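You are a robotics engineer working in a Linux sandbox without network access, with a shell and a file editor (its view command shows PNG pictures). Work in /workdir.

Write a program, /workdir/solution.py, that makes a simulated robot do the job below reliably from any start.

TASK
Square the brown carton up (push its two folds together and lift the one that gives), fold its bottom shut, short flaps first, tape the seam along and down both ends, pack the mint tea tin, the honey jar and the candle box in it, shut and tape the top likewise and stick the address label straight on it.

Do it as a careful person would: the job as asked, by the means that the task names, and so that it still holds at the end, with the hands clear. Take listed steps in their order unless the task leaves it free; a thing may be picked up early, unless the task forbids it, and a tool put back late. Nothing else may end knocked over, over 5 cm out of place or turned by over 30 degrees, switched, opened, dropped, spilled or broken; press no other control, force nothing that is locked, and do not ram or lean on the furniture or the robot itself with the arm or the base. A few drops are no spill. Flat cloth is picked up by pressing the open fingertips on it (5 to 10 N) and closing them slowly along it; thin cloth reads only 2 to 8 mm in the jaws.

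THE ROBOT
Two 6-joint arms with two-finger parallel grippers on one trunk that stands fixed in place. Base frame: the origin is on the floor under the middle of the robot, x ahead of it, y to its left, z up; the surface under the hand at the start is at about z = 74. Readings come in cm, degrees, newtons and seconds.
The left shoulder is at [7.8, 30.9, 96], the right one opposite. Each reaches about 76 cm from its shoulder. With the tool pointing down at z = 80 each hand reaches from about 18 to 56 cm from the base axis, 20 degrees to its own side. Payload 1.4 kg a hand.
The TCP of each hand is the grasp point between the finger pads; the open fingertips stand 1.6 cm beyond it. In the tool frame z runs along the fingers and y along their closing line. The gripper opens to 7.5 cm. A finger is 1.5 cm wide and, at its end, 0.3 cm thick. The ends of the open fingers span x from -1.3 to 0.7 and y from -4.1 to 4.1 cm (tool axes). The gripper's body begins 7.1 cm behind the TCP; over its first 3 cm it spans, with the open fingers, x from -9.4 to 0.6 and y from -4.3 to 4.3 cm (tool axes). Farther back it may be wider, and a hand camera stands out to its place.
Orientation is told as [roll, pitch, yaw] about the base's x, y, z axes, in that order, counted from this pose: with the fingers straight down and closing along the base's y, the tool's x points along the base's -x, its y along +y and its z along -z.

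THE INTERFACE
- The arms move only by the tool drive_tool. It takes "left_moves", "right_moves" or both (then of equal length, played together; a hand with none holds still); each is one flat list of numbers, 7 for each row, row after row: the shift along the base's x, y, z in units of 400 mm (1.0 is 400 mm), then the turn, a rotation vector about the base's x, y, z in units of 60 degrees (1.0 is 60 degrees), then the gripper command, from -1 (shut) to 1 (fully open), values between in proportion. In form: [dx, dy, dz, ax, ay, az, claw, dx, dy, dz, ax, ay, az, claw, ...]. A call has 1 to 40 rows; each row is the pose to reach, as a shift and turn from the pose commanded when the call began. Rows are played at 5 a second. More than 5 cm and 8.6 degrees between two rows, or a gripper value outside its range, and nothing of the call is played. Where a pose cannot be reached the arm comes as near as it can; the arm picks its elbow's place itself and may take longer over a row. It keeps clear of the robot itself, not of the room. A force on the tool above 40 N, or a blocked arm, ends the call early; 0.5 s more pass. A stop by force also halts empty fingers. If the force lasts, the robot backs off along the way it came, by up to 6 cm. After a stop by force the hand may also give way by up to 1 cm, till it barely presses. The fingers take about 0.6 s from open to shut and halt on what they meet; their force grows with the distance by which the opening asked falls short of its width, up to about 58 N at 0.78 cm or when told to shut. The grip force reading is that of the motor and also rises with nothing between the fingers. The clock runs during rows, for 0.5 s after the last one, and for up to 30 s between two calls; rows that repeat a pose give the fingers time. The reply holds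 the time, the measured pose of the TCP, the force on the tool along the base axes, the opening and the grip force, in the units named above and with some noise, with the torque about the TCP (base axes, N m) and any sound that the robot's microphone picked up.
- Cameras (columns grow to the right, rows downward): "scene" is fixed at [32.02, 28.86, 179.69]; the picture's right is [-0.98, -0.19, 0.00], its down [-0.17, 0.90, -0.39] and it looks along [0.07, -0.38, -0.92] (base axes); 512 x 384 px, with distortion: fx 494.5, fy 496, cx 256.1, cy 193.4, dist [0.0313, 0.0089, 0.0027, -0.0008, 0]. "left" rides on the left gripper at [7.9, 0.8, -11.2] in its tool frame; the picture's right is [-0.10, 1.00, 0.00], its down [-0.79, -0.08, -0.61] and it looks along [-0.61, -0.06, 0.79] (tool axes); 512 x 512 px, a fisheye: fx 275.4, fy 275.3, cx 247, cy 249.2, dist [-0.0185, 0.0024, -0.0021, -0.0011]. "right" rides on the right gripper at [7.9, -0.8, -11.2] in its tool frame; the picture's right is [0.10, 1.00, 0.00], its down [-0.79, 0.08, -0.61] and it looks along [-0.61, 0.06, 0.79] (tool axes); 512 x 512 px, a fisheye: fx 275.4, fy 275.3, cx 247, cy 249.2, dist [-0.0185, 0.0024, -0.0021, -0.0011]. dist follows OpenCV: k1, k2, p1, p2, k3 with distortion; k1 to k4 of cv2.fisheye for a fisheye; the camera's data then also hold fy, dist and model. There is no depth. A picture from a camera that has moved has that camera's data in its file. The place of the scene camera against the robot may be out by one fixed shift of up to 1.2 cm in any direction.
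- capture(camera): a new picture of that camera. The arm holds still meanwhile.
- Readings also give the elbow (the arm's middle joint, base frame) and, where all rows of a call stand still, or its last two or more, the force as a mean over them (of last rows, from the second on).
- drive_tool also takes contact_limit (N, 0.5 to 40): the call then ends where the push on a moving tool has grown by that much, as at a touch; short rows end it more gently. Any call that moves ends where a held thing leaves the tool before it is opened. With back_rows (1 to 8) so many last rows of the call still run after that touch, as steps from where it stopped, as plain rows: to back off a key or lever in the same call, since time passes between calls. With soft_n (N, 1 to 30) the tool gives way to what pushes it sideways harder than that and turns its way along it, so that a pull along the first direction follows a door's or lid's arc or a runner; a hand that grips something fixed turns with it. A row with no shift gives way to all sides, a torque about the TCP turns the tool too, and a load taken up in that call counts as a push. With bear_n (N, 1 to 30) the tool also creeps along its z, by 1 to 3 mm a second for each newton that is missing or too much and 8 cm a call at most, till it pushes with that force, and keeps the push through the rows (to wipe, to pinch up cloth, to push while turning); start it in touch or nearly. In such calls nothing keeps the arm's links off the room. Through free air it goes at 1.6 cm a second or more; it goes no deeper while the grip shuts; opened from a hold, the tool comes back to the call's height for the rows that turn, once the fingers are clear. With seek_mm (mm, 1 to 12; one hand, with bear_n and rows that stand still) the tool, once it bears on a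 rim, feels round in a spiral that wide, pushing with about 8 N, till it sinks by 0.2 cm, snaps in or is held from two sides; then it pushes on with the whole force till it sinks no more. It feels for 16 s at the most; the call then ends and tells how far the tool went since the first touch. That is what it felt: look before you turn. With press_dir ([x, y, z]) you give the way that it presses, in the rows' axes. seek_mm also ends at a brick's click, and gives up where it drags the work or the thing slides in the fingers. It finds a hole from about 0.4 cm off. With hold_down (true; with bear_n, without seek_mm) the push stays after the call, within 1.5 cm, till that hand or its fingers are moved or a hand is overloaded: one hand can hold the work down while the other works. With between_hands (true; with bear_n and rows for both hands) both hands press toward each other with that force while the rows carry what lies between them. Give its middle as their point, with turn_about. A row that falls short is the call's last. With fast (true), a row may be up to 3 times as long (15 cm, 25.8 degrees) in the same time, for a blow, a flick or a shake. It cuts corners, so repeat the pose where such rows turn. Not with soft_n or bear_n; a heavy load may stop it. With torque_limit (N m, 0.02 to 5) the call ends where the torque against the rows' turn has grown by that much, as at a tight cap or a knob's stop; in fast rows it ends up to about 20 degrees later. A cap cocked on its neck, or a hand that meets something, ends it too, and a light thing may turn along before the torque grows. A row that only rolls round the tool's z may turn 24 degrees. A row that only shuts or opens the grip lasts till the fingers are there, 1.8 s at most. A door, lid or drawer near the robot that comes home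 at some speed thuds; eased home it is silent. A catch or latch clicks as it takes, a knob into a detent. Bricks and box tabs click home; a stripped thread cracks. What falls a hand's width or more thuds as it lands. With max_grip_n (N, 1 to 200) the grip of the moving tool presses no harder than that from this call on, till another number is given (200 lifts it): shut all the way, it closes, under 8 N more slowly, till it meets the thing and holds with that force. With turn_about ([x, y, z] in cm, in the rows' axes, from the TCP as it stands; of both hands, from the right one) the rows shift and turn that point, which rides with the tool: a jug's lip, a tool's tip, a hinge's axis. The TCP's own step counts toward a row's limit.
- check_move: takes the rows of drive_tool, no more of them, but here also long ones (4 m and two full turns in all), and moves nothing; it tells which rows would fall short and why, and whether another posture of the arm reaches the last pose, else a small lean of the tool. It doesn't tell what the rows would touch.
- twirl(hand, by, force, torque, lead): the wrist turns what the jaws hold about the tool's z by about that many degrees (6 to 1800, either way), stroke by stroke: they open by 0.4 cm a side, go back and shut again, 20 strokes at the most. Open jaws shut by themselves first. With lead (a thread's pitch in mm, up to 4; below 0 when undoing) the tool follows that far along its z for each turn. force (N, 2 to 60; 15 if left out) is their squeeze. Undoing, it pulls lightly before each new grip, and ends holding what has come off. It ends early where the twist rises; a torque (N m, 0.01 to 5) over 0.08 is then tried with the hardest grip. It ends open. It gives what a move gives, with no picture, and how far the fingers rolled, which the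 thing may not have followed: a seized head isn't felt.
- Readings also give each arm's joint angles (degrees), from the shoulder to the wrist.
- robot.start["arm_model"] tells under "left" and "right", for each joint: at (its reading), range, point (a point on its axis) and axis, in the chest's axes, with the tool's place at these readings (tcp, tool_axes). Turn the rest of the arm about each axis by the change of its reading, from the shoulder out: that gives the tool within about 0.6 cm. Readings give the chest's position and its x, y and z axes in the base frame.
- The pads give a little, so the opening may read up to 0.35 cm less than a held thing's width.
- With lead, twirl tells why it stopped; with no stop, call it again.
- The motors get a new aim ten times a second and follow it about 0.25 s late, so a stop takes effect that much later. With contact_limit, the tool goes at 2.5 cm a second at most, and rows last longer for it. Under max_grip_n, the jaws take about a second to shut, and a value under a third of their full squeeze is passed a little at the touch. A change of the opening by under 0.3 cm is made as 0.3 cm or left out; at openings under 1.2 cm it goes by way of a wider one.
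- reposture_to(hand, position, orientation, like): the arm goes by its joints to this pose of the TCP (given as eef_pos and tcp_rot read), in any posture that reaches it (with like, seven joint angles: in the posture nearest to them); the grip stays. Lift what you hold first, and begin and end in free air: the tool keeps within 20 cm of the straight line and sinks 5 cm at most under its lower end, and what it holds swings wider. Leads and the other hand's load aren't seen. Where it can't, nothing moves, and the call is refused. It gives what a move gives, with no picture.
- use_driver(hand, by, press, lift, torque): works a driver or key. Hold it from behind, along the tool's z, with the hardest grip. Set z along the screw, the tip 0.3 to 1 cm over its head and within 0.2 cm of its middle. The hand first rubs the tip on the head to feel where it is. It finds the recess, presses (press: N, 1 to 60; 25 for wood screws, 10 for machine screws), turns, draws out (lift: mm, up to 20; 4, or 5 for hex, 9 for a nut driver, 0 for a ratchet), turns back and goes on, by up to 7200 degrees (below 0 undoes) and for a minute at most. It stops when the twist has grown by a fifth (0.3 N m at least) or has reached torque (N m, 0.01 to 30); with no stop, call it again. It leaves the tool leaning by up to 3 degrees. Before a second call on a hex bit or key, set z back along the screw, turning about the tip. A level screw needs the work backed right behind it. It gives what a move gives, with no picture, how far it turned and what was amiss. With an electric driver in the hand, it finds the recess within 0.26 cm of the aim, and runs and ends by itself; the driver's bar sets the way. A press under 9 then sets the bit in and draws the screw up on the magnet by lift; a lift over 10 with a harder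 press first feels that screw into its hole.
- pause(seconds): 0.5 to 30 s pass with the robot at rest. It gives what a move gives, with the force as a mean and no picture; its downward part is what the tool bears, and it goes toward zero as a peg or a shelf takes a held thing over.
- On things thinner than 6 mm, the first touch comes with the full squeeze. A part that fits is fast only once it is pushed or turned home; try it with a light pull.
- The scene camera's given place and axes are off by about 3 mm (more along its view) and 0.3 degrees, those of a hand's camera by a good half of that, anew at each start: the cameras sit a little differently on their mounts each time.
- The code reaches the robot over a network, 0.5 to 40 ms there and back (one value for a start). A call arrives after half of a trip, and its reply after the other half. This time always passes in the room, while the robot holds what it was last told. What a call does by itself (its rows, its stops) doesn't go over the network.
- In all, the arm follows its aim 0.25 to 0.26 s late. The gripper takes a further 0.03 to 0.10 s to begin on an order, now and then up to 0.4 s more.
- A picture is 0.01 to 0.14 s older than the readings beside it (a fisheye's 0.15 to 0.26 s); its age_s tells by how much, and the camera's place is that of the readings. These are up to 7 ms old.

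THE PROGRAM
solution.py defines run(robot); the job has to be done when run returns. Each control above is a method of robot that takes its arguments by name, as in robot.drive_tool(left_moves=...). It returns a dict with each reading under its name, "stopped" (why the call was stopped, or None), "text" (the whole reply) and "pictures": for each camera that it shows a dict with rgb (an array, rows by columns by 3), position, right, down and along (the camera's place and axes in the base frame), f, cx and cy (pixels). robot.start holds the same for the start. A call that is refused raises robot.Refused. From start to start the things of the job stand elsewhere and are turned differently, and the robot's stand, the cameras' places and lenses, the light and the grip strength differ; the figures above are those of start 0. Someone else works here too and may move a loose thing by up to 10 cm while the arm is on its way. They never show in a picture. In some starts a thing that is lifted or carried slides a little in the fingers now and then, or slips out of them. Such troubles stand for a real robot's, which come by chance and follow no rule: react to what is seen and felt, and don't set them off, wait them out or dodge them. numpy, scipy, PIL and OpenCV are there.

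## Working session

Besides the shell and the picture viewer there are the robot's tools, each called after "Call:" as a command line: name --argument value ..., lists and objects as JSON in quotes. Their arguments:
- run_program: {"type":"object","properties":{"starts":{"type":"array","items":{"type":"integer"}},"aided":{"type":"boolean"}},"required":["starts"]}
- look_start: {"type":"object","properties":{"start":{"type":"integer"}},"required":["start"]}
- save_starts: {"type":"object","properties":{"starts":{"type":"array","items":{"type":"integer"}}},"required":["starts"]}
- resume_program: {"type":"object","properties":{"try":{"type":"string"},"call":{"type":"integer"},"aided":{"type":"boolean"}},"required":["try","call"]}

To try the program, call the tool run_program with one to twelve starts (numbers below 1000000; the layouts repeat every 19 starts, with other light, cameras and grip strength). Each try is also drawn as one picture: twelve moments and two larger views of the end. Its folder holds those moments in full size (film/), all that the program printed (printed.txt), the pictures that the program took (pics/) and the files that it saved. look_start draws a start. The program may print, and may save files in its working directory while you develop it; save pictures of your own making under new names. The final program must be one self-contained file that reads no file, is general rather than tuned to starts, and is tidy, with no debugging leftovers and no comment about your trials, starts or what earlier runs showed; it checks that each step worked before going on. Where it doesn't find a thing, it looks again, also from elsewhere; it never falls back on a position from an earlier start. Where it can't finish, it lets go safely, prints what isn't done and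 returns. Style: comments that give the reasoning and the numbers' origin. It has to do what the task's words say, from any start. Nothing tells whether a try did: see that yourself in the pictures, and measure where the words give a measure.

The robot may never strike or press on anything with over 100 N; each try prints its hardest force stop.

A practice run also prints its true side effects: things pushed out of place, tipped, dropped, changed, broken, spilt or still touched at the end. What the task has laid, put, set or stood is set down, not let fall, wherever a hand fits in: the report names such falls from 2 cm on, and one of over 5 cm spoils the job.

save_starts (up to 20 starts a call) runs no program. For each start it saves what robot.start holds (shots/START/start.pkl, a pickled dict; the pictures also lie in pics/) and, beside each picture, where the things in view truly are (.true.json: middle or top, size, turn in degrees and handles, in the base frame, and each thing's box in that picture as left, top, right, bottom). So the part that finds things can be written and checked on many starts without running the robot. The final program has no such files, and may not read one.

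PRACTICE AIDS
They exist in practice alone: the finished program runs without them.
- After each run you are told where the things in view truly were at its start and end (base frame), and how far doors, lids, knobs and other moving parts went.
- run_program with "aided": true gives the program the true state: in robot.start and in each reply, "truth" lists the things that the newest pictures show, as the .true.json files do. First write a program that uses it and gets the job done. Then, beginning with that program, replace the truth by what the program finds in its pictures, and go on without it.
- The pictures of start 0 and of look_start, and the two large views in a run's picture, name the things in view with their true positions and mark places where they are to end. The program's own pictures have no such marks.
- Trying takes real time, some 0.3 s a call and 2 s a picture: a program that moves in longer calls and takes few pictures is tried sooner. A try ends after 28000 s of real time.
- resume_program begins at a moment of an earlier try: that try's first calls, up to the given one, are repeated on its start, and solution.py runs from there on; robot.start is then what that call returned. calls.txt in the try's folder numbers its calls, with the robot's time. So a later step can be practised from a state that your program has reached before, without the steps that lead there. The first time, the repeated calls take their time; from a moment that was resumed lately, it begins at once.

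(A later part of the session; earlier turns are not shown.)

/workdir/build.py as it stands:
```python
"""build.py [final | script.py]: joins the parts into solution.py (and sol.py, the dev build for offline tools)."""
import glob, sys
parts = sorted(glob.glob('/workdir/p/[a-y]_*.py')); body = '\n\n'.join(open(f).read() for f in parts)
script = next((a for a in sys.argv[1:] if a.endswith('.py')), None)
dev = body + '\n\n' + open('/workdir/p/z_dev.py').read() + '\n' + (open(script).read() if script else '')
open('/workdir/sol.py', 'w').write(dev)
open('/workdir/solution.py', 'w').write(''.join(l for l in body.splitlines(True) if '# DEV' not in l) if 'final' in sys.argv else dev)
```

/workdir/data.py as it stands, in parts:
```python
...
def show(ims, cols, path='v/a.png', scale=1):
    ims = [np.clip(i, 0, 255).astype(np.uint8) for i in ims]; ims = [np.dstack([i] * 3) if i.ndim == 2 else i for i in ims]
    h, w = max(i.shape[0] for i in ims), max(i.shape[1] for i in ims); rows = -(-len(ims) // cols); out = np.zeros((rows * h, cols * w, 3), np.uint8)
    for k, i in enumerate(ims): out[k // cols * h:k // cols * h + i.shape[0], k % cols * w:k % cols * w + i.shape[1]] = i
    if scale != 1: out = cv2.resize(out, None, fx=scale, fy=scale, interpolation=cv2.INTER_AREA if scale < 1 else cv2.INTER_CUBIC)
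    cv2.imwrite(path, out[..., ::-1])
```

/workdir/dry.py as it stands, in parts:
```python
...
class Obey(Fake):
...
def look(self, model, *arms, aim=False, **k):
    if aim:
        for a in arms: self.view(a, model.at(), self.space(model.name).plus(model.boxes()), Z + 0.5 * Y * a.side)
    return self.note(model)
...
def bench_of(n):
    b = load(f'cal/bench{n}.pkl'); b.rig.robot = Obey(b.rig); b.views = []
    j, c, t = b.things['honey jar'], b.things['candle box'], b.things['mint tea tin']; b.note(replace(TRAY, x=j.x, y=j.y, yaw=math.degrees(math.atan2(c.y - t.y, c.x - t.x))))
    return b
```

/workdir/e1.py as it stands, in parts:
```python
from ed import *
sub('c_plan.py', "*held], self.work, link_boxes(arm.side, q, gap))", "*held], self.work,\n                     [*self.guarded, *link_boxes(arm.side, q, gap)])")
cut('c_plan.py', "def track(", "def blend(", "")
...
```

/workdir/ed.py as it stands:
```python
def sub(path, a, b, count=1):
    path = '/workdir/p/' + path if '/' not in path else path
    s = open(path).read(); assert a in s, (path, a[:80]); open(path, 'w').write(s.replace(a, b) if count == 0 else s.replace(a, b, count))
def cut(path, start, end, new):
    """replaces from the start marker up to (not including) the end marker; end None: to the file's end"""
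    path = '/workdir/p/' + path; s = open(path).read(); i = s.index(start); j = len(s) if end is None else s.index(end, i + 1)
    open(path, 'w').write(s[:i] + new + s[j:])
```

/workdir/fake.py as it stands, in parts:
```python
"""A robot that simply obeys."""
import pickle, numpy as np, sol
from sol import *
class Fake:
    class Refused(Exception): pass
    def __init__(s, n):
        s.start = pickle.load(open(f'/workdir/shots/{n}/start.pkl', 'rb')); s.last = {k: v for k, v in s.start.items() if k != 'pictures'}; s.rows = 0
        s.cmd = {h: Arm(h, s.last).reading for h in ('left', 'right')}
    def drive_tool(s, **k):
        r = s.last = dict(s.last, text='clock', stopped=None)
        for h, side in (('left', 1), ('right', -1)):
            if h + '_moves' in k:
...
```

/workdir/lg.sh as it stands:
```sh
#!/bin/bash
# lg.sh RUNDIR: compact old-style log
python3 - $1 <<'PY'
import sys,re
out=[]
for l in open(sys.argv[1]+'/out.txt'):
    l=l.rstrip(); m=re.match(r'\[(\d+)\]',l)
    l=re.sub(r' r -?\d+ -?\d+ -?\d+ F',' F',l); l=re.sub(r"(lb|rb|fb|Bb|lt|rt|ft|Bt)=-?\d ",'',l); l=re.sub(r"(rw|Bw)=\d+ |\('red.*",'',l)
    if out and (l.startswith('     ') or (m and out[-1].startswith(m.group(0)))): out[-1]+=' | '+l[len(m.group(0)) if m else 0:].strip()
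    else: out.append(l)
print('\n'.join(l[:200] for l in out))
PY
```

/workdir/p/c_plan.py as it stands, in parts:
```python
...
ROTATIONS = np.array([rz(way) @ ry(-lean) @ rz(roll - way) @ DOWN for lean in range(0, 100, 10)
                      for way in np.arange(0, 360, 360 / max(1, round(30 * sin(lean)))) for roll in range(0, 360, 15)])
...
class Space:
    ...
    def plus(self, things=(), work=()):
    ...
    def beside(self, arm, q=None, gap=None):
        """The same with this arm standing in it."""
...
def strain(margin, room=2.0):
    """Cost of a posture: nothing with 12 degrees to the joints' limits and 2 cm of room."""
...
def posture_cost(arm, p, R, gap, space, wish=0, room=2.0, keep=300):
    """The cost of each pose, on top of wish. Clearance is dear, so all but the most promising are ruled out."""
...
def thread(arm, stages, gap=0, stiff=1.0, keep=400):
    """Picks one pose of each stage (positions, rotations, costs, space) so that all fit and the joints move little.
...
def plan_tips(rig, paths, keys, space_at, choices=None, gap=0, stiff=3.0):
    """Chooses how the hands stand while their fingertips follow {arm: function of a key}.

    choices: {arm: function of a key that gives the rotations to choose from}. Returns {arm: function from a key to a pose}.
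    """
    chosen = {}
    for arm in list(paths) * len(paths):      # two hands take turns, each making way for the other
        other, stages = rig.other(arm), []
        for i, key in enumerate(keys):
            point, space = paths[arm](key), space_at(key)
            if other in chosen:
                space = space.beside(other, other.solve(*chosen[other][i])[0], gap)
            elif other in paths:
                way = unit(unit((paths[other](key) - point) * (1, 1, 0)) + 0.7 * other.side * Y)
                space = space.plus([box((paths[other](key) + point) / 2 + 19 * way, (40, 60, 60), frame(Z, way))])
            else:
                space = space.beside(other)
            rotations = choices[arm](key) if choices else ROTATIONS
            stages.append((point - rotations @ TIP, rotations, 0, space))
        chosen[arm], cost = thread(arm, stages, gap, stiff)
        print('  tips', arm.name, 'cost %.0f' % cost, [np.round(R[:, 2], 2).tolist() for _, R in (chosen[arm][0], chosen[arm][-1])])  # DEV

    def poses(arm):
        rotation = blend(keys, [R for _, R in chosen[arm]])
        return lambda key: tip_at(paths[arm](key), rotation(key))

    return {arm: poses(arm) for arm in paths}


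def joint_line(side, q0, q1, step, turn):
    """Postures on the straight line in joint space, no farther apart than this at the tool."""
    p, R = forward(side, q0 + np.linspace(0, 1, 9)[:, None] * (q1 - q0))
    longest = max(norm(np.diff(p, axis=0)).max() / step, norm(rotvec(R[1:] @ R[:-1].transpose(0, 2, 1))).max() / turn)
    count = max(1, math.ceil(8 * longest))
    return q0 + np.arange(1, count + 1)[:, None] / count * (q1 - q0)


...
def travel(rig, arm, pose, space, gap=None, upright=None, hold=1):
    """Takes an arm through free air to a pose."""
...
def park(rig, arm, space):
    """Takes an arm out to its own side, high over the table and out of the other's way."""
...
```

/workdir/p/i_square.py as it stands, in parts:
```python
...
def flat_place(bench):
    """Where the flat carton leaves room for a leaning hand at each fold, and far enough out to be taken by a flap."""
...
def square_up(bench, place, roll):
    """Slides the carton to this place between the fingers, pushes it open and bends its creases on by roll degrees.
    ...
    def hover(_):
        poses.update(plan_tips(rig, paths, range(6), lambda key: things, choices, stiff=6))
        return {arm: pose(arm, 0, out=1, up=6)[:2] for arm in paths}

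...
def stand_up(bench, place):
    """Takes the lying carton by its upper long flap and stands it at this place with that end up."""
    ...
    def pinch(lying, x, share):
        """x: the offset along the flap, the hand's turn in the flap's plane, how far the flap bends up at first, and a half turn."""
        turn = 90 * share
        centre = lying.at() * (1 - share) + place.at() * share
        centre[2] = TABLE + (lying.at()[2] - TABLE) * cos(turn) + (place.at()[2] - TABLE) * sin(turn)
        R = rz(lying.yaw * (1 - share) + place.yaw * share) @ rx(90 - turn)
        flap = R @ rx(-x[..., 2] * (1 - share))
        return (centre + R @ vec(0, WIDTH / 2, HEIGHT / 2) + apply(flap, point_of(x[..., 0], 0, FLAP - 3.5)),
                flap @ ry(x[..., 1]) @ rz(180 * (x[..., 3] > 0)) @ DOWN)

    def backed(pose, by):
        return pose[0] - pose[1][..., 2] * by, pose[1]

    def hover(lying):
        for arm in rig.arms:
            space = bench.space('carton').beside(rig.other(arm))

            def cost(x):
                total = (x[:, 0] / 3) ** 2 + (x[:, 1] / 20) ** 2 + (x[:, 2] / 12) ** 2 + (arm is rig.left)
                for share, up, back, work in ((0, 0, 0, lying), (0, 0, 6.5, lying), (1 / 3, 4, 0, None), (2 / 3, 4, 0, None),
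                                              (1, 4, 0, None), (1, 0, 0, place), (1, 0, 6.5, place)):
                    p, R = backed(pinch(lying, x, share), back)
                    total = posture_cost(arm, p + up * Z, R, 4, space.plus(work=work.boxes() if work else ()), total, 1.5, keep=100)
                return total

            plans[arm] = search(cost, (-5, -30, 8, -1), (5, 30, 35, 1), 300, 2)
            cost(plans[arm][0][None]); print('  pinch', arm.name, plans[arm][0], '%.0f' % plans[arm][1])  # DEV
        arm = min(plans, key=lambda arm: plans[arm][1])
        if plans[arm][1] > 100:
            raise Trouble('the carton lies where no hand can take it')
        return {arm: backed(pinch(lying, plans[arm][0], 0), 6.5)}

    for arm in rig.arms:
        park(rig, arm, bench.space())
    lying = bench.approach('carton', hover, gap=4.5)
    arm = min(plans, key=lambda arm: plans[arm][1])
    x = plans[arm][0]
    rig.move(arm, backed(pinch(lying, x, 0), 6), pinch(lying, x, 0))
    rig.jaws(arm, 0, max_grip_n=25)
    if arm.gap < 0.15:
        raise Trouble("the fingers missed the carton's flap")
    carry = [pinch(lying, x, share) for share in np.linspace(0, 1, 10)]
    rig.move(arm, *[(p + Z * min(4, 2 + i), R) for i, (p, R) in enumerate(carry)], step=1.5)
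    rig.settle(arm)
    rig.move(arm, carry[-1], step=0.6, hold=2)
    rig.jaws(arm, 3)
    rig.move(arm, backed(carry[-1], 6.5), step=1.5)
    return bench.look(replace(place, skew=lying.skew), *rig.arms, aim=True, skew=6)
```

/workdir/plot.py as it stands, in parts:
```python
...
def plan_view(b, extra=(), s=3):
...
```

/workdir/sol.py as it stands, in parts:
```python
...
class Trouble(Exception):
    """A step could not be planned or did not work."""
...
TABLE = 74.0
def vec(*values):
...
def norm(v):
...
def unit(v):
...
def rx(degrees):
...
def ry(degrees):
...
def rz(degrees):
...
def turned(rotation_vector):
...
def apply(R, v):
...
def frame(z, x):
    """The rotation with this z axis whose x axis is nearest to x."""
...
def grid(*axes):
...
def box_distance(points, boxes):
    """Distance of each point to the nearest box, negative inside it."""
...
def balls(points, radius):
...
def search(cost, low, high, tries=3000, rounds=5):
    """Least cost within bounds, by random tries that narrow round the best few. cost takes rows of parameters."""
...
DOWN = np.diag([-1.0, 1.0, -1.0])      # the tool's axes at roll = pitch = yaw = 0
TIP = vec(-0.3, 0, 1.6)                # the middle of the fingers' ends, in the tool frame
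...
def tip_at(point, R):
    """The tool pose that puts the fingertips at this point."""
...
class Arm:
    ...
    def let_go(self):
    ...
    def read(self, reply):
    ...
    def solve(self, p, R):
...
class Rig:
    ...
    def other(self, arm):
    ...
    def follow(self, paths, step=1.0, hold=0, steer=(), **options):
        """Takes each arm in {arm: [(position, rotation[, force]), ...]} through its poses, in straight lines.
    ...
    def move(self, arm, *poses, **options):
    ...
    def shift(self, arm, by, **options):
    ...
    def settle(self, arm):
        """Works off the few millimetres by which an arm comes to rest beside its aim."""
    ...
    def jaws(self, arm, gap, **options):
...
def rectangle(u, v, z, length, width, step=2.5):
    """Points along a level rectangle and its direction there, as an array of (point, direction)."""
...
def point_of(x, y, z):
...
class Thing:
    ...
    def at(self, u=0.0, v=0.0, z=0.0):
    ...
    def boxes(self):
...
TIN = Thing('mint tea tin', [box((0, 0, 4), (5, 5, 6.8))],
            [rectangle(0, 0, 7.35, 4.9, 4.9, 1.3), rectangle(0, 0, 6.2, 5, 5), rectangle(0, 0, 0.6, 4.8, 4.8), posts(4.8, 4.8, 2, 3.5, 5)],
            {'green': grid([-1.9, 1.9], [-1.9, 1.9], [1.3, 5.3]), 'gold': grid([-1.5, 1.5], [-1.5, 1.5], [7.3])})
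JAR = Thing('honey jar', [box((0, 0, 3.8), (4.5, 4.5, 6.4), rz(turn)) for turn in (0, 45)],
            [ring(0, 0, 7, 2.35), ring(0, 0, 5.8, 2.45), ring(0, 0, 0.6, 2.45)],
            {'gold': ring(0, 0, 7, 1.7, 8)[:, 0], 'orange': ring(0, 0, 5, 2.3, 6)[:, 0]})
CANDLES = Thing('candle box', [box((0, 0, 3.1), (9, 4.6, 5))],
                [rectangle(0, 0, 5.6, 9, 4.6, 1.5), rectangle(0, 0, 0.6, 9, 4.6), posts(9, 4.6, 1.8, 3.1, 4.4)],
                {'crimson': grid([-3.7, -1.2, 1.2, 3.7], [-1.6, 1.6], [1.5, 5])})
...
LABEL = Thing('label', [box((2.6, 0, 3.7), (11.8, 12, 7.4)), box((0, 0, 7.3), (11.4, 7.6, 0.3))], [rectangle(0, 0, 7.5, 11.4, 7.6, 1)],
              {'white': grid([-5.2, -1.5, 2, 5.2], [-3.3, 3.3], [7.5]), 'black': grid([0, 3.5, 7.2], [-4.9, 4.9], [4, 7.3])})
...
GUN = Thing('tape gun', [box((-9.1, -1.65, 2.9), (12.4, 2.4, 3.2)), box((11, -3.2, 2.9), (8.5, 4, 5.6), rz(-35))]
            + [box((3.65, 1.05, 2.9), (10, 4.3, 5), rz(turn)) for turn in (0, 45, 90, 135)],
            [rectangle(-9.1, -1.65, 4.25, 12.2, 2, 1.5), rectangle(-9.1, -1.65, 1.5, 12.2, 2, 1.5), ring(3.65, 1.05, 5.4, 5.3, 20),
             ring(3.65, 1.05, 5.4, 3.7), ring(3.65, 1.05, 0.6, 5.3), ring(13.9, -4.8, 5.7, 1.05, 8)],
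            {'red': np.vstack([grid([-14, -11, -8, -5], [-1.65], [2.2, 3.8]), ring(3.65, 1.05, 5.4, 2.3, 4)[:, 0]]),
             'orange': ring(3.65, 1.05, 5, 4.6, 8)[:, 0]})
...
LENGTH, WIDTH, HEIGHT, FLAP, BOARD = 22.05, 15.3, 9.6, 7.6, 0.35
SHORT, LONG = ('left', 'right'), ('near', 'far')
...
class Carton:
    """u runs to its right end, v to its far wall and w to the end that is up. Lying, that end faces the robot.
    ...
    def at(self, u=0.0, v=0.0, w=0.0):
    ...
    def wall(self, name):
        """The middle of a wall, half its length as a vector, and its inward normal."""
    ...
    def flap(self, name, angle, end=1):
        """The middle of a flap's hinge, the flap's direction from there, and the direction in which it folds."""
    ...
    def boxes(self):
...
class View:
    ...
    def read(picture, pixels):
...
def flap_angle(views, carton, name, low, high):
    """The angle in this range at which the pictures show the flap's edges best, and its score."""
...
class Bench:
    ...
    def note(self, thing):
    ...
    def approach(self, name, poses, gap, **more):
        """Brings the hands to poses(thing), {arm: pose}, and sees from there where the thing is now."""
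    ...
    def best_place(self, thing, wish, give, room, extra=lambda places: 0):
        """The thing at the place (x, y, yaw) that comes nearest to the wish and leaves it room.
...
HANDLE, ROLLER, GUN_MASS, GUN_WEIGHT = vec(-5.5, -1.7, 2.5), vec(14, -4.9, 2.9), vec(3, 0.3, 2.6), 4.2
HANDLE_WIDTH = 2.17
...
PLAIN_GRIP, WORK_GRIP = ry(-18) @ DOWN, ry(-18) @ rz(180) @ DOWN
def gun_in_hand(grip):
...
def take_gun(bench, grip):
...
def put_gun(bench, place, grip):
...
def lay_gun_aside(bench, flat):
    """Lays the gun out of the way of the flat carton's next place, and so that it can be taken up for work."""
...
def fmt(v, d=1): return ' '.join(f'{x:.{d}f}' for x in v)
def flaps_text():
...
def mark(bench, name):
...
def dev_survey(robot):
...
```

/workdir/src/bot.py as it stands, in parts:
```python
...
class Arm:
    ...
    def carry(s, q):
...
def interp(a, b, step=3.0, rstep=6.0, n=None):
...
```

```bash
cd /workdir && ./lg.sh runs/065_start18; ./lg.sh runs/077_start18 | cut -c1-170
```

```text
[189]  r 29.3 -14.1 96.9 e 0.4 0.7 0.3 F -0 -1 -2
[[-0.02 -1.   -0.05]
 [-0.77 -0.02  0.64]
 [-0.64  0.05 -0.77]] 21.507057227452947 3.4446624755859374
[190] via1 r 41.5 -16.0 95.3 e -0.7 -0.5 -0.2 F 0 1 1
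[191]  r 41.5 -16.0 92.5 e -0.2 0.0 0.6 F 1 -2 7
[192]  r 41.5 -16.0 92.3 e -0.2 0.0 0.6 F 2 -2 12 | Bb=90 rb=95 fb=90 lb=99 th=88 [27.3, -13.4, 86.4] -94.0 90
[193]  r 42.7 -16.0 92.4 e -0.6 -0.0 0.6 F -7 -1 6 | Bb=90 rb=95 fb=90 lb=99 th=88 [27.9, -13.5, 86.7] -94.0 91
[194]  r 43.9 -16.1 92.3 e -0.6 0.1 0.7 F -5 -2 6 | Bb=90 rb=95 fb=90 lb=99 th=88 [28.7, -13.5, 87.6] -94.0 95
[195]  r 45.1 -16.2 92.2 e -0.1 0.1 0.8 F -5 -2 5 | Bb=90 rb=95 fb=90 lb=99 th=88 [30.0, -13.6, 88.8] -94.0 100
[196]  r 46.3 -16.3 92.0 e 0.1 0.1 0.9 F -5 -2 6 | Bb=90 rb=95 fb=90 lb=99 th=88 [31.1, -13.7, 89.7] -94.0 104
[197]  r 47.4 -16.4 91.7 e 0.4 0.2 0.9 F -4 -1 4 | Bb=90 rb=95 fb=90 lb=99 th=88 [32.5, -13.8, 90.6] -94.0 109
[198]  r 48.6 -16.5 91.4 e 0.6 0.2 0.9 F -4 -1 4 | Bb=90 rb=95 fb=90 lb=99 th=88 [33.7, -13.8, 91.4] -94.0 113
[199]  r 49.7 -16.5 90.9 e 0.7 0.2 1.0 F -5 0 3 | Bb=90 rb=95 fb=90 lb=99 th=88 [34.9, -13.9, 91.9] -94.0 117
[200]  r 50.8 -16.6 90.4 e -0.8 -0.0 -0.6 F -8 -0 -2 | Bb=90 rb=95 fb=90 lb=99 th=88 [33.9, -14.6, 93.2] -85.0 130
[201]  r 51.9 -16.7 89.8 e -0.7 0.1 -0.5 F -7 -0 -2 | Bb=90 rb=94 fb=90 lb=98 th=88 [37.7, -14.2, 93.6] -85.0 141
[202]  r 52.9 -16.8 89.1 e -1.1 0.2 -0.4 F -6 -1 0 | fb=90 rb=94 Bb=90 lb=98 th=88 [43.0, -13.7, 89.5] -91.0 180
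[371] via0 r 30.4 -28.9 88.7 e -0.7 -0.1 0.0 F 3 0 2
48 [ 67.54  23.47 116.8  -17.2  107.69 -87.65] 25.64976204781476 [6.54] [6.16]
20 [ 67.44  25.37 126.41 -28.73 107.61 -87.71] 25.585746388158483 [2.88] [2.16]
4 [ 67.41  29.75 128.78 -35.49 107.59 -87.73] 25.57078204939559 [0.24] [-0.56]
[372] via0 l 34.6 -13.4 96.5 e 0.3 -0.1 0.6 F -2 5 -0
[373]  l 34.6 -13.4 96.5 e 0.1 -0.3 0.4 F -2 5 -0
{'name': 'address label', 'centre': [36.6, -16.9, 93.1], 'size': [7.6, 11.4, 0.0], 'yaw': -159.0, 'tilt': 46, 'foot_top_z': [89.2, 97.0]}
MARK over call 374
[375]  l 34.6 -13.4 92.5 e -0.1 -0.0 -0.1 F 0 -1 2
{'name': 'address label', 'centre': [36.5, -16.6, 88.5], 'size': [7.6, 11.4, 0.0], 'yaw': -159.0, 'tilt': 47, 'foot_top_z': [84.4, 92.5]}
[377]  l 34.0 -11.7 90.4 e -0.1 -0.1 -0.1 F 1 -0 3
{'name': 'address label', 'centre': [35.9, -15.8, 87.1], 'size': [7.6, 11.4, 0.0], 'yaw': -159.0, 'tilt': 35, 'foot_top_z': [84.0, 90.3]}
[379]  l 33.6 -10.6 87.7 e -0.1 -0.1 -0.1 F -1 -0 2
{'name': 'address label', 'centre': [35.7, -15.3, 85.8], 'size': [7.6, 11.4, 0.0], 'yaw': -159.0, 'tilt': 18, 'foot_top_z': [84.0, 87.6]}
[381]  l 33.4 -10.3 85.9 e -0.0 -0.2 0.4 F -2 2 6
{'name': 'address label', 'centre': [35.7, -15.3, 85.1], 'size': [7.6, 11.4, 0.0], 'yaw': -159.0, 'tilt': 1, 'foot_top_z': [84.0, 86.2]}
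MARK laid call 382
[383]  l 33.4 -10.3 85.9 e -0.0 -0.2 0.1 F -1 -0 3
{'name': 'address label', 'centre': [35.6, -15.1, 84.7], 'size': [7.6, 11.4, 0.0], 'yaw': -159.0, 'tilt': 7, 'foot_top_z': [84.0, 85.5]}
[385]  l 32.9 -8.9 86.2 e 0.1 -0.3 -0.1 F 1 -4 -2
{'name': 'address label', 'centre': [35.6, -15.0, 84.3], 'size': [7.6, 11.4, 0.0], 'yaw': -159.0, 'tilt': 2, 'foot_top_z': [84.0, 84.7]}
[387]  l 32.0 -6.6 86.7 e 0.1 -0.0 -0.3 F 1 -4 -3
{'name': 'address label', 'centre': [35.6, -15.0, 84.0], 'size': [7.6, 11.4, 0.0], 'yaw': -159.0, 'tilt': 1, 'foot_top_z': [84.0, 84.1]}
[389]  l 30.6 -2.8 90.7 e 0.0 -0.1 -0.1 F 0 -5 -2
{'name': 'address label', 'centre': [35.6, -15.0, 84.0], 'size': [7.6, 11.4, 0.0], 'yaw': -159.0, 'tilt': 1, 'foot_top_z': [84.0, 84.1]}
MARK end call 391
```

```bash
cd /workdir && cat > e2.py <<'EOF'
from ed import *
sub('c_plan.py', "point, space = paths[arm](key), space_at(key)", "point, space = paths[arm](key), space_at(arm, key)")
sub('c_plan.py', "            rotations = choices[arm](key) if choices else ROTATIONS\n            stages.append((point - rotations @ TIP, rotations, 0, space))", "            rotations = choices[arm](key) if choices else ROTATIONS\n            stages.append((point - rotations @ TIP, rotations, 0, space))")
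sub('c_plan.py', "def joint_line(", '''def backed(pose, by):
    """The pose drawn back along the fingers."""
    return pose[0] - pose[1][..., 2] * by, pose[1]


def raised(pose, by):
    return pose[0] + Z * by, pose[1]


def joint_line(''')
sub('i_square.py', "lambda key: things, choices", "lambda arm, key: things, choices")
sub('i_square.py', '''    def backed(pose, by):
        return pose[0] - pose[1][..., 2] * by, pose[1]

''', '')
sub('i_square.py', '''"""x: the offset along the flap, the hand's turn in the flap's plane, how far the flap bends up at first, and a half turn."""''', '''"""x: offset along the flap, the hand's turn in the flap's plane, the flap's bend at first, a half turn, grip depth."""''')
sub('i_square.py', "FLAP - 3.5)),", "FLAP - x[..., 4])),")
sub('i_square.py', "(x[:, 2] / 12) ** 2 + (arm is rig.left)", "(x[:, 2] / 12) ** 2 + 2 * (3.5 - x[:, 4]) + (arm is rig.left)")
sub('i_square.py', "(0, 0, 6.5, lying)", "(0, 0, 3, lying)")
sub('i_square.py', "(1, 0, 6.5, place)):\n                    p, R = backed(pinch(lying, x, share), back)\n                    total = posture_cost(arm, p + up * Z, R, 4,", "(1, 0, 2.5, place)):\n                    p, R = backed(pinch(lying, x, share), back and back + x[:, 4:])\n                    total = posture_cost(arm, p + up * Z, R, 4,")
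sub('i_square.py', "(-5, -30, 8, -1), (5, 30, 35, 1), 300, 2)", "(-5, -40, 8, -1, 2), (5, 40, 35, 1, 3.5), 500, 3)")
sub('i_square.py', "backed(pinch(lying, plans[arm][0], 0), 6.5)}", "backed(pinch(lying, plans[arm][0], 0), 3 + plans[arm][0][4])}")
sub('i_square.py', "backed(pinch(lying, x, 0), 6), pinch", "backed(pinch(lying, x, 0), 2.5 + x[4]), pinch")
sub('i_square.py', "backed(carry[-1], 6.5)", "backed(carry[-1], 2.5 + x[4])")
s = open('/workdir/p/i_square.py').read()
s += '''

def tip_over(bench):
    """Tips the carton off its open flaps and onto its far wall, by pressing on its taped bottom near that edge.

    Card slides on the table at a fifth of a right angle, so the flaps slip back and it lies down almost in place.
    """
    rig, carton = bench.rig, bench.carton
    pivot = carton.at(0, WIDTH / 2 + 0.2, -HEIGHT / 2 - FLAP)

    def point(angle):
        return pivot + carton.R @ rx(-angle) @ vec(0, -1.3, HEIGHT + FLAP + 0.1)

    def space_at(arm, angle):
        turn = carton.R @ rx(-min(angle, 30)) @ carton.R.T
        return bench.space('carton').plus(work=[(pivot + turn @ (c - pivot), turn @ R, half) for c, R, half in carton.boxes()])

    # The fingers' flat side faces the way it falls, and guides it down.
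    sideways = carton.R @ np.array([ry(lean) @ rx(back) @ rz(turn) @ DOWN for lean, back, turn in grid(range(-50, 51, 10), (-10, 0), (0, 180))])
    arm = rig.right
    park(rig, rig.left, bench.space())
    pose = plan_tips(rig, {arm: point}, (0, 20, 40), space_at, {arm: lambda angle: sideways}, stiff=20)[arm]
    travel(rig, arm, raised(pose(0), 3), bench.space(), gap=0)
    rig.settle(arm)
    rig.move(arm, pose(0), *[(*pose(angle), unit(pivot - point(angle)) * (5 - angle / 12)) for angle in range(41)], hold=10)
    rig.move(arm, (pose(40)[0] + carton.R @ vec(0, 1.5, 7), pose(40)[1]), step=1.5)
    x, y, _ = carton.at(0, 9, 0)
    return bench.look(Carton(x, y, carton.yaw, under=90, lying=True), *rig.arms, aim=True, skew=6)
'''
open('/workdir/p/i_square.py', 'w').write(s)
EOF
python3 e2.py
cat > p/j_flaps.py <<'EOF'
# ---------------------------------------------------------------- the flaps

def rest_angle(held):
    """Where a flap comes to rest after it has been held at this angle for some seconds, as measured."""
    return 0.62 * held - 3.5 * np.sign(held)


def push_flaps(bench, jobs, push, radius=6.0, avoid=None):
    """Pushes flaps round their hinges with the fingertips. jobs: {arm: (flap, angle, offset along its hinge)}.

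    avoid: {arm: more boxes to keep clear of at the end}. The fingers stay there; returns their ways back.
    """
    rig, carton = bench.rig, bench.carton
    way = {arm: np.sign(to - getattr(carton, name)) for arm, (name, to, _) in jobs.items()}

    def angle(arm, share):
        name, to, _ = jobs[arm]
        return np.interp(share, (0, 1), (getattr(carton, name) - 18 * way[arm], to))

    def moved(arm, share):
        return max(0, (angle(arm, share) - getattr(carton, jobs[arm][0])) * way[arm])

    def state(share):
        return replace(carton, **{name: getattr(carton, name) + moved(arm, share) * way[arm] for arm, (name, _, _) in jobs.items()})

    def point(arm, share):
        name, _, offset = jobs[arm]
        hinge, out, fold = carton.flap(name, angle(arm, share))
        return hinge + out * radius - fold * 0.4 * way[arm] + unit(carton.wall(name)[1]) * offset

    def force(arm, share):
        return carton.flap(jobs[arm][0], angle(arm, share))[2] * way[arm] * push * min(1, moved(arm, share) / 15)

    def space_at(arm, share):
        return bench.space('carton').plus(work=state(share).boxes() + (avoid or {}).get(arm, []) * (share == 1))

    span = max(abs(angle(arm, 1) - angle(arm, 0)) for arm in jobs)
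    keys = np.linspace(0, 1, 2 + int(span / 40)).tolist()
    poses = plan_tips(rig, {arm: lambda share, arm=arm: point(arm, share) for arm in jobs}, keys, space_at)
    for arm in jobs:
        travel(rig, arm, backed(poses[arm](0), 2.5), bench.space(), gap=0)
        rig.settle(arm)
    shares = np.linspace(0, 1, int(span / 5))
    rig.follow({arm: [(*poses[arm](share), force(arm, share)) for share in shares] for arm in jobs}, steer=list(jobs))
    bench.note(state(1))
    ways_back = {}
    for arm, (name, to, _) in jobs.items():
        free = np.interp(rest_angle(to) * way[arm] - 15, (angle(arm, 0) * way[arm], to * way[arm]), (0, 1))
        ways_back[arm] = [poses[arm](share) for share in np.linspace(1, free, 8)] + [backed(poses[arm](free), 3)]
    return ways_back


def let_flaps_go(bench, ways_back, names):
    """Waits until the creases have set, and takes the fingers back as the flaps spring after them."""
    bench.rig.robot.pause(seconds=8)
    for arm in ways_back:
        arm.trim = np.zeros(6)
    bench.rig.follow(ways_back)
    bench.note(replace(bench.carton, **{name: rest_angle(getattr(bench.carton, name)) for name in names}))


def inspect(bench, names, *arms):
    """Looks at the carton and measures the angles of these flaps."""
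    carton = bench.look(bench.carton, *arms, aim=True, least=0.25, skew=3)
    angles = {name: flap_angle(bench.views, carton, name, -75, 125) for name in names}
    print('  FLAPS', *[f'{k} {a:.0f} ({s:.2f})' for k, (a, s) in angles.items()], '| true', flaps_text())  # DEV
    return bench.note(replace(carton, **{name: angle for name, (angle, score) in angles.items() if score > 0.25}))


def bend_pair(bench, names, angle, push):
    """Both hands push opposite flaps at once, so that the light carton stays where it is."""
    arms = (bench.left, bench.right) if names == SHORT else (bench.right, bench.left)
    let_flaps_go(bench, push_flaps(bench, {arm: (name, angle, 0) for arm, name in zip(arms, names)}, push), names)


def fold_bottom(bench):
    """The short flaps are bent far into the carton, so that they stay level and the long ones can pass over them."""
    bend_pair(bench, SHORT, 156, 3.5)
    inspect(bench, SHORT + LONG, *bench.rig.arms)
    bend_pair(bench, LONG, 89, 5)
    inspect(bench, LONG, *bench.rig.arms)


def spread_flaps(bench):
    """Bends the flaps outward, to make room for the hand."""
    bend_pair(bench, LONG, -60, 5)
    bend_pair(bench, SHORT, -60, 3)
    inspect(bench, SHORT + LONG, *bench.rig.arms)


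def fold_top(bench):
    """The goods keep the left flap from being bent far enough to stay, so it is held until a long flap covers it."""
    rig, left, right = bench.rig, bench.left, bench.right
    covering = [replace(bench.carton, near=angle).boxes()[6] for angle in (50, 70, 90)]
    back = push_flaps(bench, {left: ('left', 100, 3), right: ('right', 156, 2)}, 3.5, avoid={left: covering})
    rig.move(left, (*left.goal, -6 * Z))
    let_flaps_go(bench, {right: back[right]}, ['right'])
    back = push_flaps(bench, {right: ('near', 88, 3)}, 4)
    left.trim = np.zeros(6)
    rig.move(left, backed(left.goal, 5))
    bench.note(replace(bench.carton, left=90))
    back.update(push_flaps(bench, {left: ('far', 88, -3)}, 4))
    let_flaps_go(bench, back, LONG)
    inspect(bench, LONG, *rig.arms)
EOF
cat > p/k_tape.py <<'EOF'
# ---------------------------------------------------------------- taping

# The roller's way over the carton, in its frame: u, w, the handle's angle to the direction of travel along the seam,
# and the force along u and w. The roller's radius is 1.2 cm. Tape pays out while the handle leads; leant far back
# over the tape, the gun cuts it about 2 cm behind the roller. So it has to be moving up when it first touches.
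STROKE_START = vec((15, -2.8, 125, 0, 0), (12.9, -2.0, 125, 0, 0), (12.4, -1.0, 125, -3, 0), (12.4, 0.5, 124, -4.5, 0),
                   (12.4, 4.5, 120, -4.5, 0), (12.2, 6.6, 112, 0, 0), (10.8, 7.2, 105, 0, 0), (9.5, 6.3, 100, 0, -3), (8, 6.3, 100, -0.7, -5),
                   (2, 6.3, 100, -0.7, -5))
STROKE_SEAM = vec((-4, 6.3, 85, -0.7, -5), (-9, 6.3, 68, -0.7, -5), (-10.5, 6.5, 60, -0.7, 0), (-12.5, 7.2, 48, -0.7, 0), (-14.3, 6.8, 38, -0.7, 0),
                  (-14.3, 4, 38, 0, 0))
STROKE_END = vec((-12.4, 3.6, 38, 2, 0), (-12.4, 3, 38, 4, -0.7), (-12.4, -1.3, 38, 4, -0.7), (-12.4, -1.3, 44, 4, 0), (-12.4, -1.3, 56, 4, 0))
STROKE_AWAY = vec((-15.5, -0.5, 56, 0, 0), (-16.5, 9, 65, 0, 0))


def gun_pose(carton, u, w, lean):
    R = carton.R @ ry(lean) @ rx(90)
    return carton.at(u, 0, w) + R @ (HANDLE - ROLLER), R @ WORK_GRIP


def work_place(bench, carton, wish, room):
    """A place where the carton can be folded and taped: the stroke takes nearly all the range of the right wrist."""
    arm, space = bench.right, bench.space('carton', GUN.name, *(good.name for good in GOODS if carton.under))
    held, arm.held = arm.held, gun_in_hand(WORK_GRIP)

    def awkward(places):
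        cartons = replace(carton, x=places[:, 0], y=places[:, 1], yaw=places[:, 2])
        total = norm((places - wish) / give) ** 2
        for u, w, lean, _, _ in (STROKE_START[0], STROKE_START[4], STROKE_SEAM[4], STROKE_END[2], STROKE_END[4], STROKE_AWAY[0]):
            total = posture_cost(arm, *gun_pose(cartons, u, w, lean), HANDLE_WIDTH, space, total, room=2.5, keep=150)
        return total - norm((places - wish) / give) ** 2

    give = (3, 3, 10)
    place = bench.best_place(carton, wish, give, np.vstack([balls(rectangle(0, 0, 0, LENGTH, WIDTH, 4)[:, 0], 3), room]), awkward)
    arm.held = held
    return place


def tape_seam(bench):
    """Tapes up the right end, along the seam and down the left end, while the left hand holds flaps and carton."""
    rig, left, right = bench.rig, bench.left, bench.right
    park(rig, left, bench.space())
    rest = take_gun(bench, WORK_GRIP)
    carton = bench.look(bench.carton, left, aim=True)
    shut = replace(carton, near=90, far=90)
    top = HEIGHT / 2 + BOARD

    def roll(points):
        rows = []
        for u, w, lean, along, up in points:
            p, R = gun_pose(carton, u, w, lean)
            force = carton.R @ vec(along, 0, up)
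            rows.append((p, R, np.r_[force, np.cross(carton.at(u, 0, w) - p, force)]))
        rig.move(right, *rows)
        p, R = right.pose; print('  roller', fmt((p + R @ ((ROLLER - HANDLE) @ WORK_GRIP) - carton.at()) @ carton.R), 'want', points[-1], rig.heard)  # DEV

    def beside_gun(points):
        space = bench.space('carton').plus(work=shut.boxes())
        for u, w, lean, _, _ in points:
            space = space.beside(right, right.solve(*gun_pose(carton, u, w, lean))[0], HANDLE_WIDTH)
        return space

    def press(pose, push):
        rig.move(left, *[(*raised(pose, up), -Z * push * (1 - up / 7)) for up in np.linspace(4, 0, 9)], hold=2)

    # The open left hand presses both long flaps down, until enough tape lies on them.
    across = carton.R @ np.array([rz(turn) @ ry(-lean) @ rz(flip) @ DOWN for turn, lean, flip in grid((-10, 0, 10), range(0, 56, 5), (0, 180))])
    space = beside_gun(STROKE_START[[4, -1]])
    hold = plan_tips(rig, {left: lambda up: carton.at(-6, 0, top + up)}, (0, 6), lambda *_: space, {left: lambda _: across}, 6, 50)[left](0)
    travel(rig, left, raised(hold, 6.5), bench.space(), gap=6)
    rig.settle(left)
    press(hold, 13)
    bench.note(shut)
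    travel(rig, right, gun_pose(carton, *STROKE_START[0, :3]), bench.space())
    rig.settle(right)
    rig.heard = ''
    roll(STROKE_START)
    # Then it holds the carton down beside the seam, for the tape would drag it along.
    left.trim = np.zeros(6)
    rig.move(left, raised(hold, 3))
    space = beside_gun([STROKE_START[-1], *STROKE_SEAM[[0, 1, 4]], *STROKE_END[[2, 4]], STROKE_AWAY[-1]])
    brace = plan_tips(rig, {left: lambda _: carton.at(-2, 5.3, top)}, (0,), lambda *_: space)[left](0)
    travel(rig, left, raised(brace, 4), bench.space(), gap=0)
    rig.settle(left)
    press(brace, 14)
    roll(STROKE_SEAM)
    rig.heard = ''
    roll(STROKE_END)
    roll(STROKE_AWAY)
    left.trim = np.zeros(6)
    rig.move(left, raised(brace, 4))
    park(rig, left, bench.space())
    put_gun(bench, rest, WORK_GRIP)
EOF
cat > p/l_pack.py <<'EOF'
# ---------------------------------------------------------------- packing

GOODS = (TIN, JAR, CANDLES)
TRAY_FLOOR, CARTON_FLOOR = 0.6, 0.75      # above the table
# For each good: its size, the turn after which it looks the same, and the ranges of u and v for its middle in the carton.
# The right end stays free, so that the flap there can be bent in far enough to stay down.
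PACKING = {TIN.name: ((5, 5, 6.8), 90, (-7.6, -7), (2.8, 4)), JAR.name: ((5, 5, 6.4), 1, (-7.5, -5.5), (-4, -2.8)),
           CANDLES.name: ((9, 4.6, 5), 180, (-0.3, 1.8), (-4, 4))}


def plan_packing(bench, arm, good):
    """The grip, in the good's frame, and the tool's pose and the good's place as it is set down in the carton."""
    size, period, u_range, v_range = PACKING[good.name]
    size, carton = vec(*size), bench.carton
    gap, space = size[1] + 1, bench.space(good.name).beside(bench.rig.other(arm))
    shell = grid([-1, 0, 1], [-1, 0, 1], [0.3, 0.65, 1]) * size * (0.5, 0.5, 1) * ((0.8, 0.8, 1) if period == 1 else 1)

    def poses(x):
        """x: the grip's turn, lean, depth and offset; the good's turn in the carton, its two tilts and its place."""
        turn, lean, depth, offset, final, tilt_u, tilt_v, u, v = x.T
        G = rz(np.round(turn / period) * period) @ ry(lean) @ DOWN
        g = point_of(offset, 0, size[2] - depth) - G @ TIP
        final = np.round(final / min(period, 90)) * min(period, 90)
        R = carton.R @ rx(tilt_u) @ ry(tilt_v) @ rz(final)
        foot = carton.at() + point_of(u, v, 0) @ carton.R.T
        foot[:, 2] = TABLE + CARTON_FLOOR - (grid([-1, 1], [-1, 1], [0]) * size / 2 @ R.transpose(0, 2, 1))[..., 2].min(1)
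        return (g, G), (foot, R), final

    def cost(x):
        (g, G), (foot, R), _ = poses(x)
        points = foot[:, None] + shell @ R.transpose(0, 2, 1)
        total = (x[:, 1] / 50) ** 2 + 2 * (2.2 - x[:, 2]) + (x[:, 3] / 2) ** 2 + (x[:, 5] ** 2 + x[:, 6] ** 2) / 100
        total += 9 * np.maximum(((points - carton.at()) @ carton.R[:, 0]).max(1) - 4, 0) ** 2
        take, leave = (good.at(0, 0, TRAY_FLOOR) + g @ good.R.T, good.R @ G), (foot + apply(R, g), R @ G)
        total += sum(strain(arm.solve(*pose)[1]) for pose in (take, raised(take, 7), leave, raised(leave, 4))) / 2
        best = np.argsort(total)[:300]
        total[best] += 9 * np.maximum(1.2 - box_distance(points[best], space.things).min(1), 0) ** 2 - 999
        for pose in (leave, raised(leave, 3), take):
            total = posture_cost(arm, *pose, gap, space, total, room=1.5, keep=200)
        return total + 999

    slack = (size[0] - 5) / 2
    x, least = search(cost, (-180, -45, 1.3, -slack, -180, -15, -15, u_range[0], v_range[0]),
                      (180, 45, 2.2, slack, 180, 15, 15, u_range[1], v_range[1]), 8000, 6)
    cost(x[None]); print('  pack', good.name, arm.name, x, '%.0f' % least)  # DEV
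    if least > 60:
        raise Trouble(f'the {arm.name} hand cannot set the {good.name} into the carton')
    (g, G), (foot, R), final = poses(x[None])
    place = replace(good, x=foot[0, 0], y=foot[0, 1], yaw=carton.yaw + final[0], z=TABLE + CARTON_FLOOR - TRAY_FLOOR)
    return (g[0] + TRAY_FLOOR * Z, G[0]), (foot[0] + R[0] @ g[0], R[0] @ G[0]), place


def way_out(bench, arm, pose, up, gap, name):
    """Poses from a set-down to above the flaps. The higher the hand is, the more it may swing. up: of the good, in the tool frame."""
    rng, stages, space = np.random.default_rng(0), [], bench.space(name).beside(bench.rig.other(arm))
    for height in range(3, 19, 3):
        swing = rng.random((400, 1)) * ((height - 3) / 15) ** 0.7
        rotations = turned(rng.normal(0, 30, (400, 3)) * swing) @ pose[1]
        positions = pose[0] + Z * height + rng.normal(0, (4, 4, 0), (400, 3)) * swing
        stages.append((positions, rotations, 10 * (1 - (rotations @ up)[:, 2]), space))
    return thread(arm, stages, gap, 6, 200)[0]


def pack(bench, name):
    rig, arm = bench.rig, bench.left
    size = vec(*PACKING[name][0])
    gap, plan = size[1] + 1, []

    def hover(good):
        plan[:] = plan_packing(bench, arm, good)
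        return {arm: (good.at(*plan[0][0]) + 7 * Z, good.R @ plan[0][1])}

    good = bench.approach(name, hover, gap=gap + 1)
    (g, G), leave, place = plan
    rig.move(arm, (good.at(*g) + 3 * Z, good.R @ G), step=1.5)
    rig.settle(arm)
    rig.shift(arm, -3 * Z, step=0.8, hold=1)
    rig.jaws(arm, 0, max_grip_n=20)
    if abs(arm.gap - size[1]) > 0.45:
        raise Trouble(f'the fingers missed the {name}')
    rig.shift(arm, 7 * Z, step=1.5)
    filling = grid([-1, 1], [-1, 1], [0, 0.5, 1]) * (size - 2) * (0.5, 0.5, 1) + (1 + TRAY_FLOOR) * Z
    arm.held, arm.load = balls((filling - g) @ G, 1.15), (2, vec(0, 0, 3))
    way = way_out(bench, arm, leave, G[2], gap, name)
    travel(rig, arm, way[-1], bench.space(name), upright=G[2])
    rig.settle(arm)
    rig.move(arm, *way[::-1], step=1.2)
    rig.settle(arm)
    rig.move(arm, leave, step=0.5, hold=2)
    arm.let_go()
    rig.jaws(arm, gap)
    rig.move(arm, *way, step=1.5, hold=2)
    bench.look(place, arm, least=0.2)
EOF
cat > p/m_label.py <<'EOF'
# ---------------------------------------------------------------- the label

LABEL_LENGTH, LABEL_HEIGHT = 11.4, 7.5


def label_pose(point, yaw, pitch, x):
    """The fingertips at this point, one above and one under a label that runs along yaw. x: turn in its plane, and a half turn."""
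    return tip_at(point, rz(yaw) @ ry(pitch) @ rz(x[..., 0]) @ rx(180 * (x[..., 1] > 0)) @ frame(X, Y))


def stick_label(bench):
    """Peels the label off by its free end, rolls it onto the top from the far end on, and presses it down."""
    rig, carton, plan = bench.rig, bench.carton, []
    top, reach = HEIGHT / 2 + BOARD, LABEL_LENGTH - 1.4

    def laying(yaw, angle, x):
        """The label hangs about 12 degrees below the fingers' line. It lies on the near flap, as the leaflet shows it."""
        end = carton.at(0, -2.8, top) + rz(yaw) @ X * LABEL_LENGTH / 2
        return label_pose(end + rz(yaw) @ ry(angle) @ X * -reach, yaw, 36, x)

    def taking(label, x, back=0, up=0):
        return label_pose(label.at(1.2 - LABEL_LENGTH / 2 - back, 0, LABEL_HEIGHT + up), label.yaw, x[..., 2], x)

    def hover(label):
        options = []
        for arm, yaw in ((bench.left, carton.yaw), (bench.right, carton.yaw + 180)):
            space = bench.space(LABEL.name, 'carton').plus(work=label.boxes() + carton.boxes()).beside(rig.other(arm))

            def cost(x):
                total = (x[:, 0] / 25) ** 2 + ((x[:, 2] - 12) / 8) ** 2 + 3 * (arm is bench.right)
                for pose in (taking(label, x), taking(label, x, 4), taking(label, x, 10, 6), laying(yaw, 48, x), laying(yaw, 9, x)):
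                    total = posture_cost(arm, *pose, 1.5, space, total, room=1, keep=100)
                return total

            x, least = search(cost, (-45, -1, 8), (45, 1, 32), 400, 2)
            cost(x[None]); print('  label', arm.name, x, '%.0f' % least)  # DEV
            options.append((least, arm, yaw, x))
        plan[:] = least, arm, yaw, x = min(options, key=lambda option: option[0])
        if least > 100:
            raise Trouble('no hand can bring the label to the carton')
        return {arm: taking(label, x, 4)}

    label = bench.approach(LABEL.name, hover, gap=2.2)
    _, arm, yaw, x = plan
    rig.move(arm, taking(label, x, 3.5))
    rig.settle(arm)
    rig.move(arm, taking(label, x), step=0.6, steer=[arm])
    rig.jaws(arm, 0, max_grip_n=15)
    rig.move(arm, taking(label, x, 3, 1.5), taking(label, x, 10, 6))
    # The label's far end, hanging down.
    p, R = laying(yaw, 48, x)
    arm.held = balls((carton.at(0, -2.8, top) + grid([LABEL_LENGTH / 2], [-3, 3], [0]) @ rz(-yaw) - p) @ R, 1)
    travel(rig, arm, raised((p, R), 4), bench.space())
    rig.settle(arm)
    rig.move(arm, *[laying(yaw, angle, x) for angle in np.linspace(48, 4.5, 12)], step=0.7)
    arm.let_go()
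    rig.jaws(arm, 1.2)
    for back, up in ((1.5, 0.3), (2.5, 0.5), (3, 4)):
        rig.shift(arm, rz(yaw) @ vec(-back, 0, up))
    # The open fingers press on both its halves at once.
    across = carton.R @ np.array([ry(lean) @ rz(flip) @ DOWN for lean, flip in grid(range(-50, 51, 5), (0, 180))])
    space = bench.space('carton').plus(work=carton.boxes())
    spots = np.linspace(4.4, -4.4, 5) * (1 if yaw == carton.yaw else -1)
    pose = plan_tips(rig, {arm: lambda u: carton.at(u, -2.8, top)}, spots[::4], lambda *_: space, {arm: lambda _: across}, 3.5)[arm]
    travel(rig, arm, raised(pose(spots[0]), 3), bench.space(), gap=3.5)
    for u in spots:
        rig.move(arm, raised(pose(u), 1.5), pose(u), *[(*pose(u), -Z * push) for push in (5, 10, 10, 10, 10, 3)], raised(pose(u), 1.5))
    rig.shift(arm, 4 * Z)
EOF
cat > p/n_run.py <<'EOF'
# ---------------------------------------------------------------- the job

def bottom_place(bench):
    # Behind the carton there has to be room for it to be tipped over.
    behind = np.vstack([balls(grid([-11, -4, 4, 11], [14], [0.1]), 2), balls(grid([-11, -4, 4, 11], [19], [13]), 2)])
    return work_place(bench, Carton(0, 0, 0), (38, -18, -72), behind)


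def top_place(bench):
    # The flaps are spread over the goods' heads, but must leave the hand a way to them.
    return work_place(bench, Carton(0, 0, 0, under=90), (39, -14, -72), balls(rectangle(0, 0, 8, LENGTH + 10, WIDTH + 10, 4)[:, 0], 3))
EOF
cat > s1.py <<'EOF'
def st_aside(b): b.flat = flat_place(b); b.gun0 = b.things['tape gun']; lay_gun_aside(b, b.flat)
def st_pack(b):
    park(b.rig, b.right, b.space())
    for g in GOODS: pack(b, g.name); mark(b, g.name.split()[-1])
    for g in GOODS: del b.things[g.name]
def st_back(b): take_gun(b, PLAIN_GRIP); put_gun(b, b.gun0, PLAIN_GRIP); park(b.rig, b.right, b.space())
def st_label(b): b.look(b.carton, b.left, b.right, aim=True); park(b.rig, b.right, b.space()); stick_label(b); park(b.rig, b.left, b.space())
STEPS = dict(aside=st_aside, square=lambda b: square_up(b, b.flat, 68), up=lambda b: stand_up(b, bottom_place(b)), bottom=fold_bottom, tape=tape_seam, over=tip_over,
             upright=lambda b: stand_up(b, top_place(b)), spread=spread_flaps, pack=st_pack, top=fold_top, tape2=tape_seam, back=st_back, label=st_label)
def dev_steps(bench, first, last):
    names = list(STEPS)
    for k in names[names.index(first):names.index(last) + 1]: STEPS[k](bench); mark(bench, k)
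def dev_main(robot):
    bench = dev_survey(robot); mark(bench, 'survey'); dev_steps(bench, 'aside', 'label')
EOF
cat > t2.py <<'EOF'
from dry import *
import copy, re, traceback
sol.flaps_text = lambda: ''; sol.flap_angle = lambda v, c, n, a, b: (getattr(c, n), 1); Obey.pause = lambda s, **k: None
ims = []; V = '-v' in sys.argv; last = next((a for a in sys.argv[1:] if a in STEPS), 'label')
for n in [int(a) for a in sys.argv[1:] if a.isdigit()]:
    b = bench_of(n); t0 = time.process_time(); b0 = copy.copy(b); b0.things = dict(b.things); shown = []; out = io.StringIO()
    def mk(b, k):
        print('MARK', k, '%.0f' % (time.process_time() - t0))
        if k in ('aside', 'up', 'upright'): shown.append(([b.things['tape gun'], b.flat] if k == 'aside' else [b.carton], {'aside': (255, 0, 0), 'up': (0, 0, 255), 'upright': (0, 140, 0)}[k]))
    sol.mark = mk
    with contextlib.redirect_stdout(out):
        try: dev_steps(b, 'aside', last)
        except Trouble as e: print('!!', e, [f.name for f in traceback.extract_tb(e.__traceback__)][2:])
    L = out.getvalue().splitlines()
    if V: print('\n'.join(l for l in L if 'FLAPS' not in l and 'roller' not in l))
    else:
        s = ''; cur = {}
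        for l in L:
            if l.startswith('  tips'): w = l.split(); cur[w[1]] = w[3]
            elif l.startswith('  place'): s += ' @' + ','.join(x.split('.')[0] for x in l.split()[-5:-2]) + '(%.0f)' % float(l.split()[-1])
            elif re.search(r' (pinch|pack|label) .*\] ', l): s += ' ' + l.split()[-1]
            elif l.startswith('MARK'): s += (' ' + '/'.join(cur.values()) if cur else '') + ' ' + l.split()[1][:4] + '|'; cur = {}
            elif l.startswith('!!'): s += ' ' + l
        print(n, '%.0fs' % (time.process_time() - t0), s, flush=True)
    ims.append(plan_view(b0, shown, 2))
show(ims, 4)
EOF
python3 build.py s1.py; python3 t2.py 0 -v | cut -c1-220
```

```text
  place carton 40.9 -30.1 -89.6 cost 1.5
  place tape gun 42.7 -64.1 19.3 cost 2.1
MARK aside 0
  tips right cost 362 [[0.64, 0.18, -0.75], [0.69, 0.21, -0.69]]
  tips left cost 13 [[0.06, -0.38, -0.92], [0.0, -0.66, -0.75]]
  tips right cost 9 [[-0.07, 0.21, -0.97], [-0.09, 0.21, -0.97]]
  tips left cost 13 [[0.06, -0.38, -0.92], [0.0, -0.66, -0.75]]
MARK square 1
  place carton 38.1 -18.2 -72.0 cost 0.0
      m 27 c 0.5      m 23 c -0.4      m 52 c 7.5      m 17 c 11.1      m 1 c 11.2      m 18 c 1.5      m 20 c 7.1  pinch left [ -4.2 -37.3   9.2  -0.1   2.5] 55
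      m 7 c 1.5      m 11 c 6.4      m 41 c 14.0      m 14 c 11.8      m -7 c 12.7      m 4 c 2.5      m -11 c 7.9  pinch right [-0.7  9.6 34.9  0.9  2.7] 2011
MARK up 2
  tips left cost 51 [[0.16, -0.75, -0.64], [-0.11, -0.33, -0.94]]
  tips right cost 28 [[0.15, 0.48, -0.87], [0.05, 0.17, -0.98]]
  tips left cost 47 [[0.16, -0.75, -0.64], [-0.11, -0.33, -0.94]]
  tips right cost 28 [[0.15, 0.48, -0.87], [0.05, 0.17, -0.98]]
  tips right cost 32 [[0.77, 0.4, -0.5], [0.77, 0.4, -0.5]]
  tips left cost 28 [[-0.3, -0.94, -0.17], [-0.21, -0.92, -0.34]]
  tips right cost 12 [[0.51, 0.39, -0.77], [0.51, 0.39, -0.77]]
  tips left cost 14 [[-0.0, -0.94, -0.34], [0.16, -0.75, -0.64]]
MARK bottom 11
  tips left cost 3 [[0.23, -0.44, -0.87], [0.27, -0.51, -0.82]]
  tips left cost 299 [[-0.21, -0.92, -0.34], [-0.21, -0.92, -0.34]]
MARK tape 12
!! the right arm cannot reach [ 55. -11.  89.] ['tip_over', 'plan_tips', 'thread']
```

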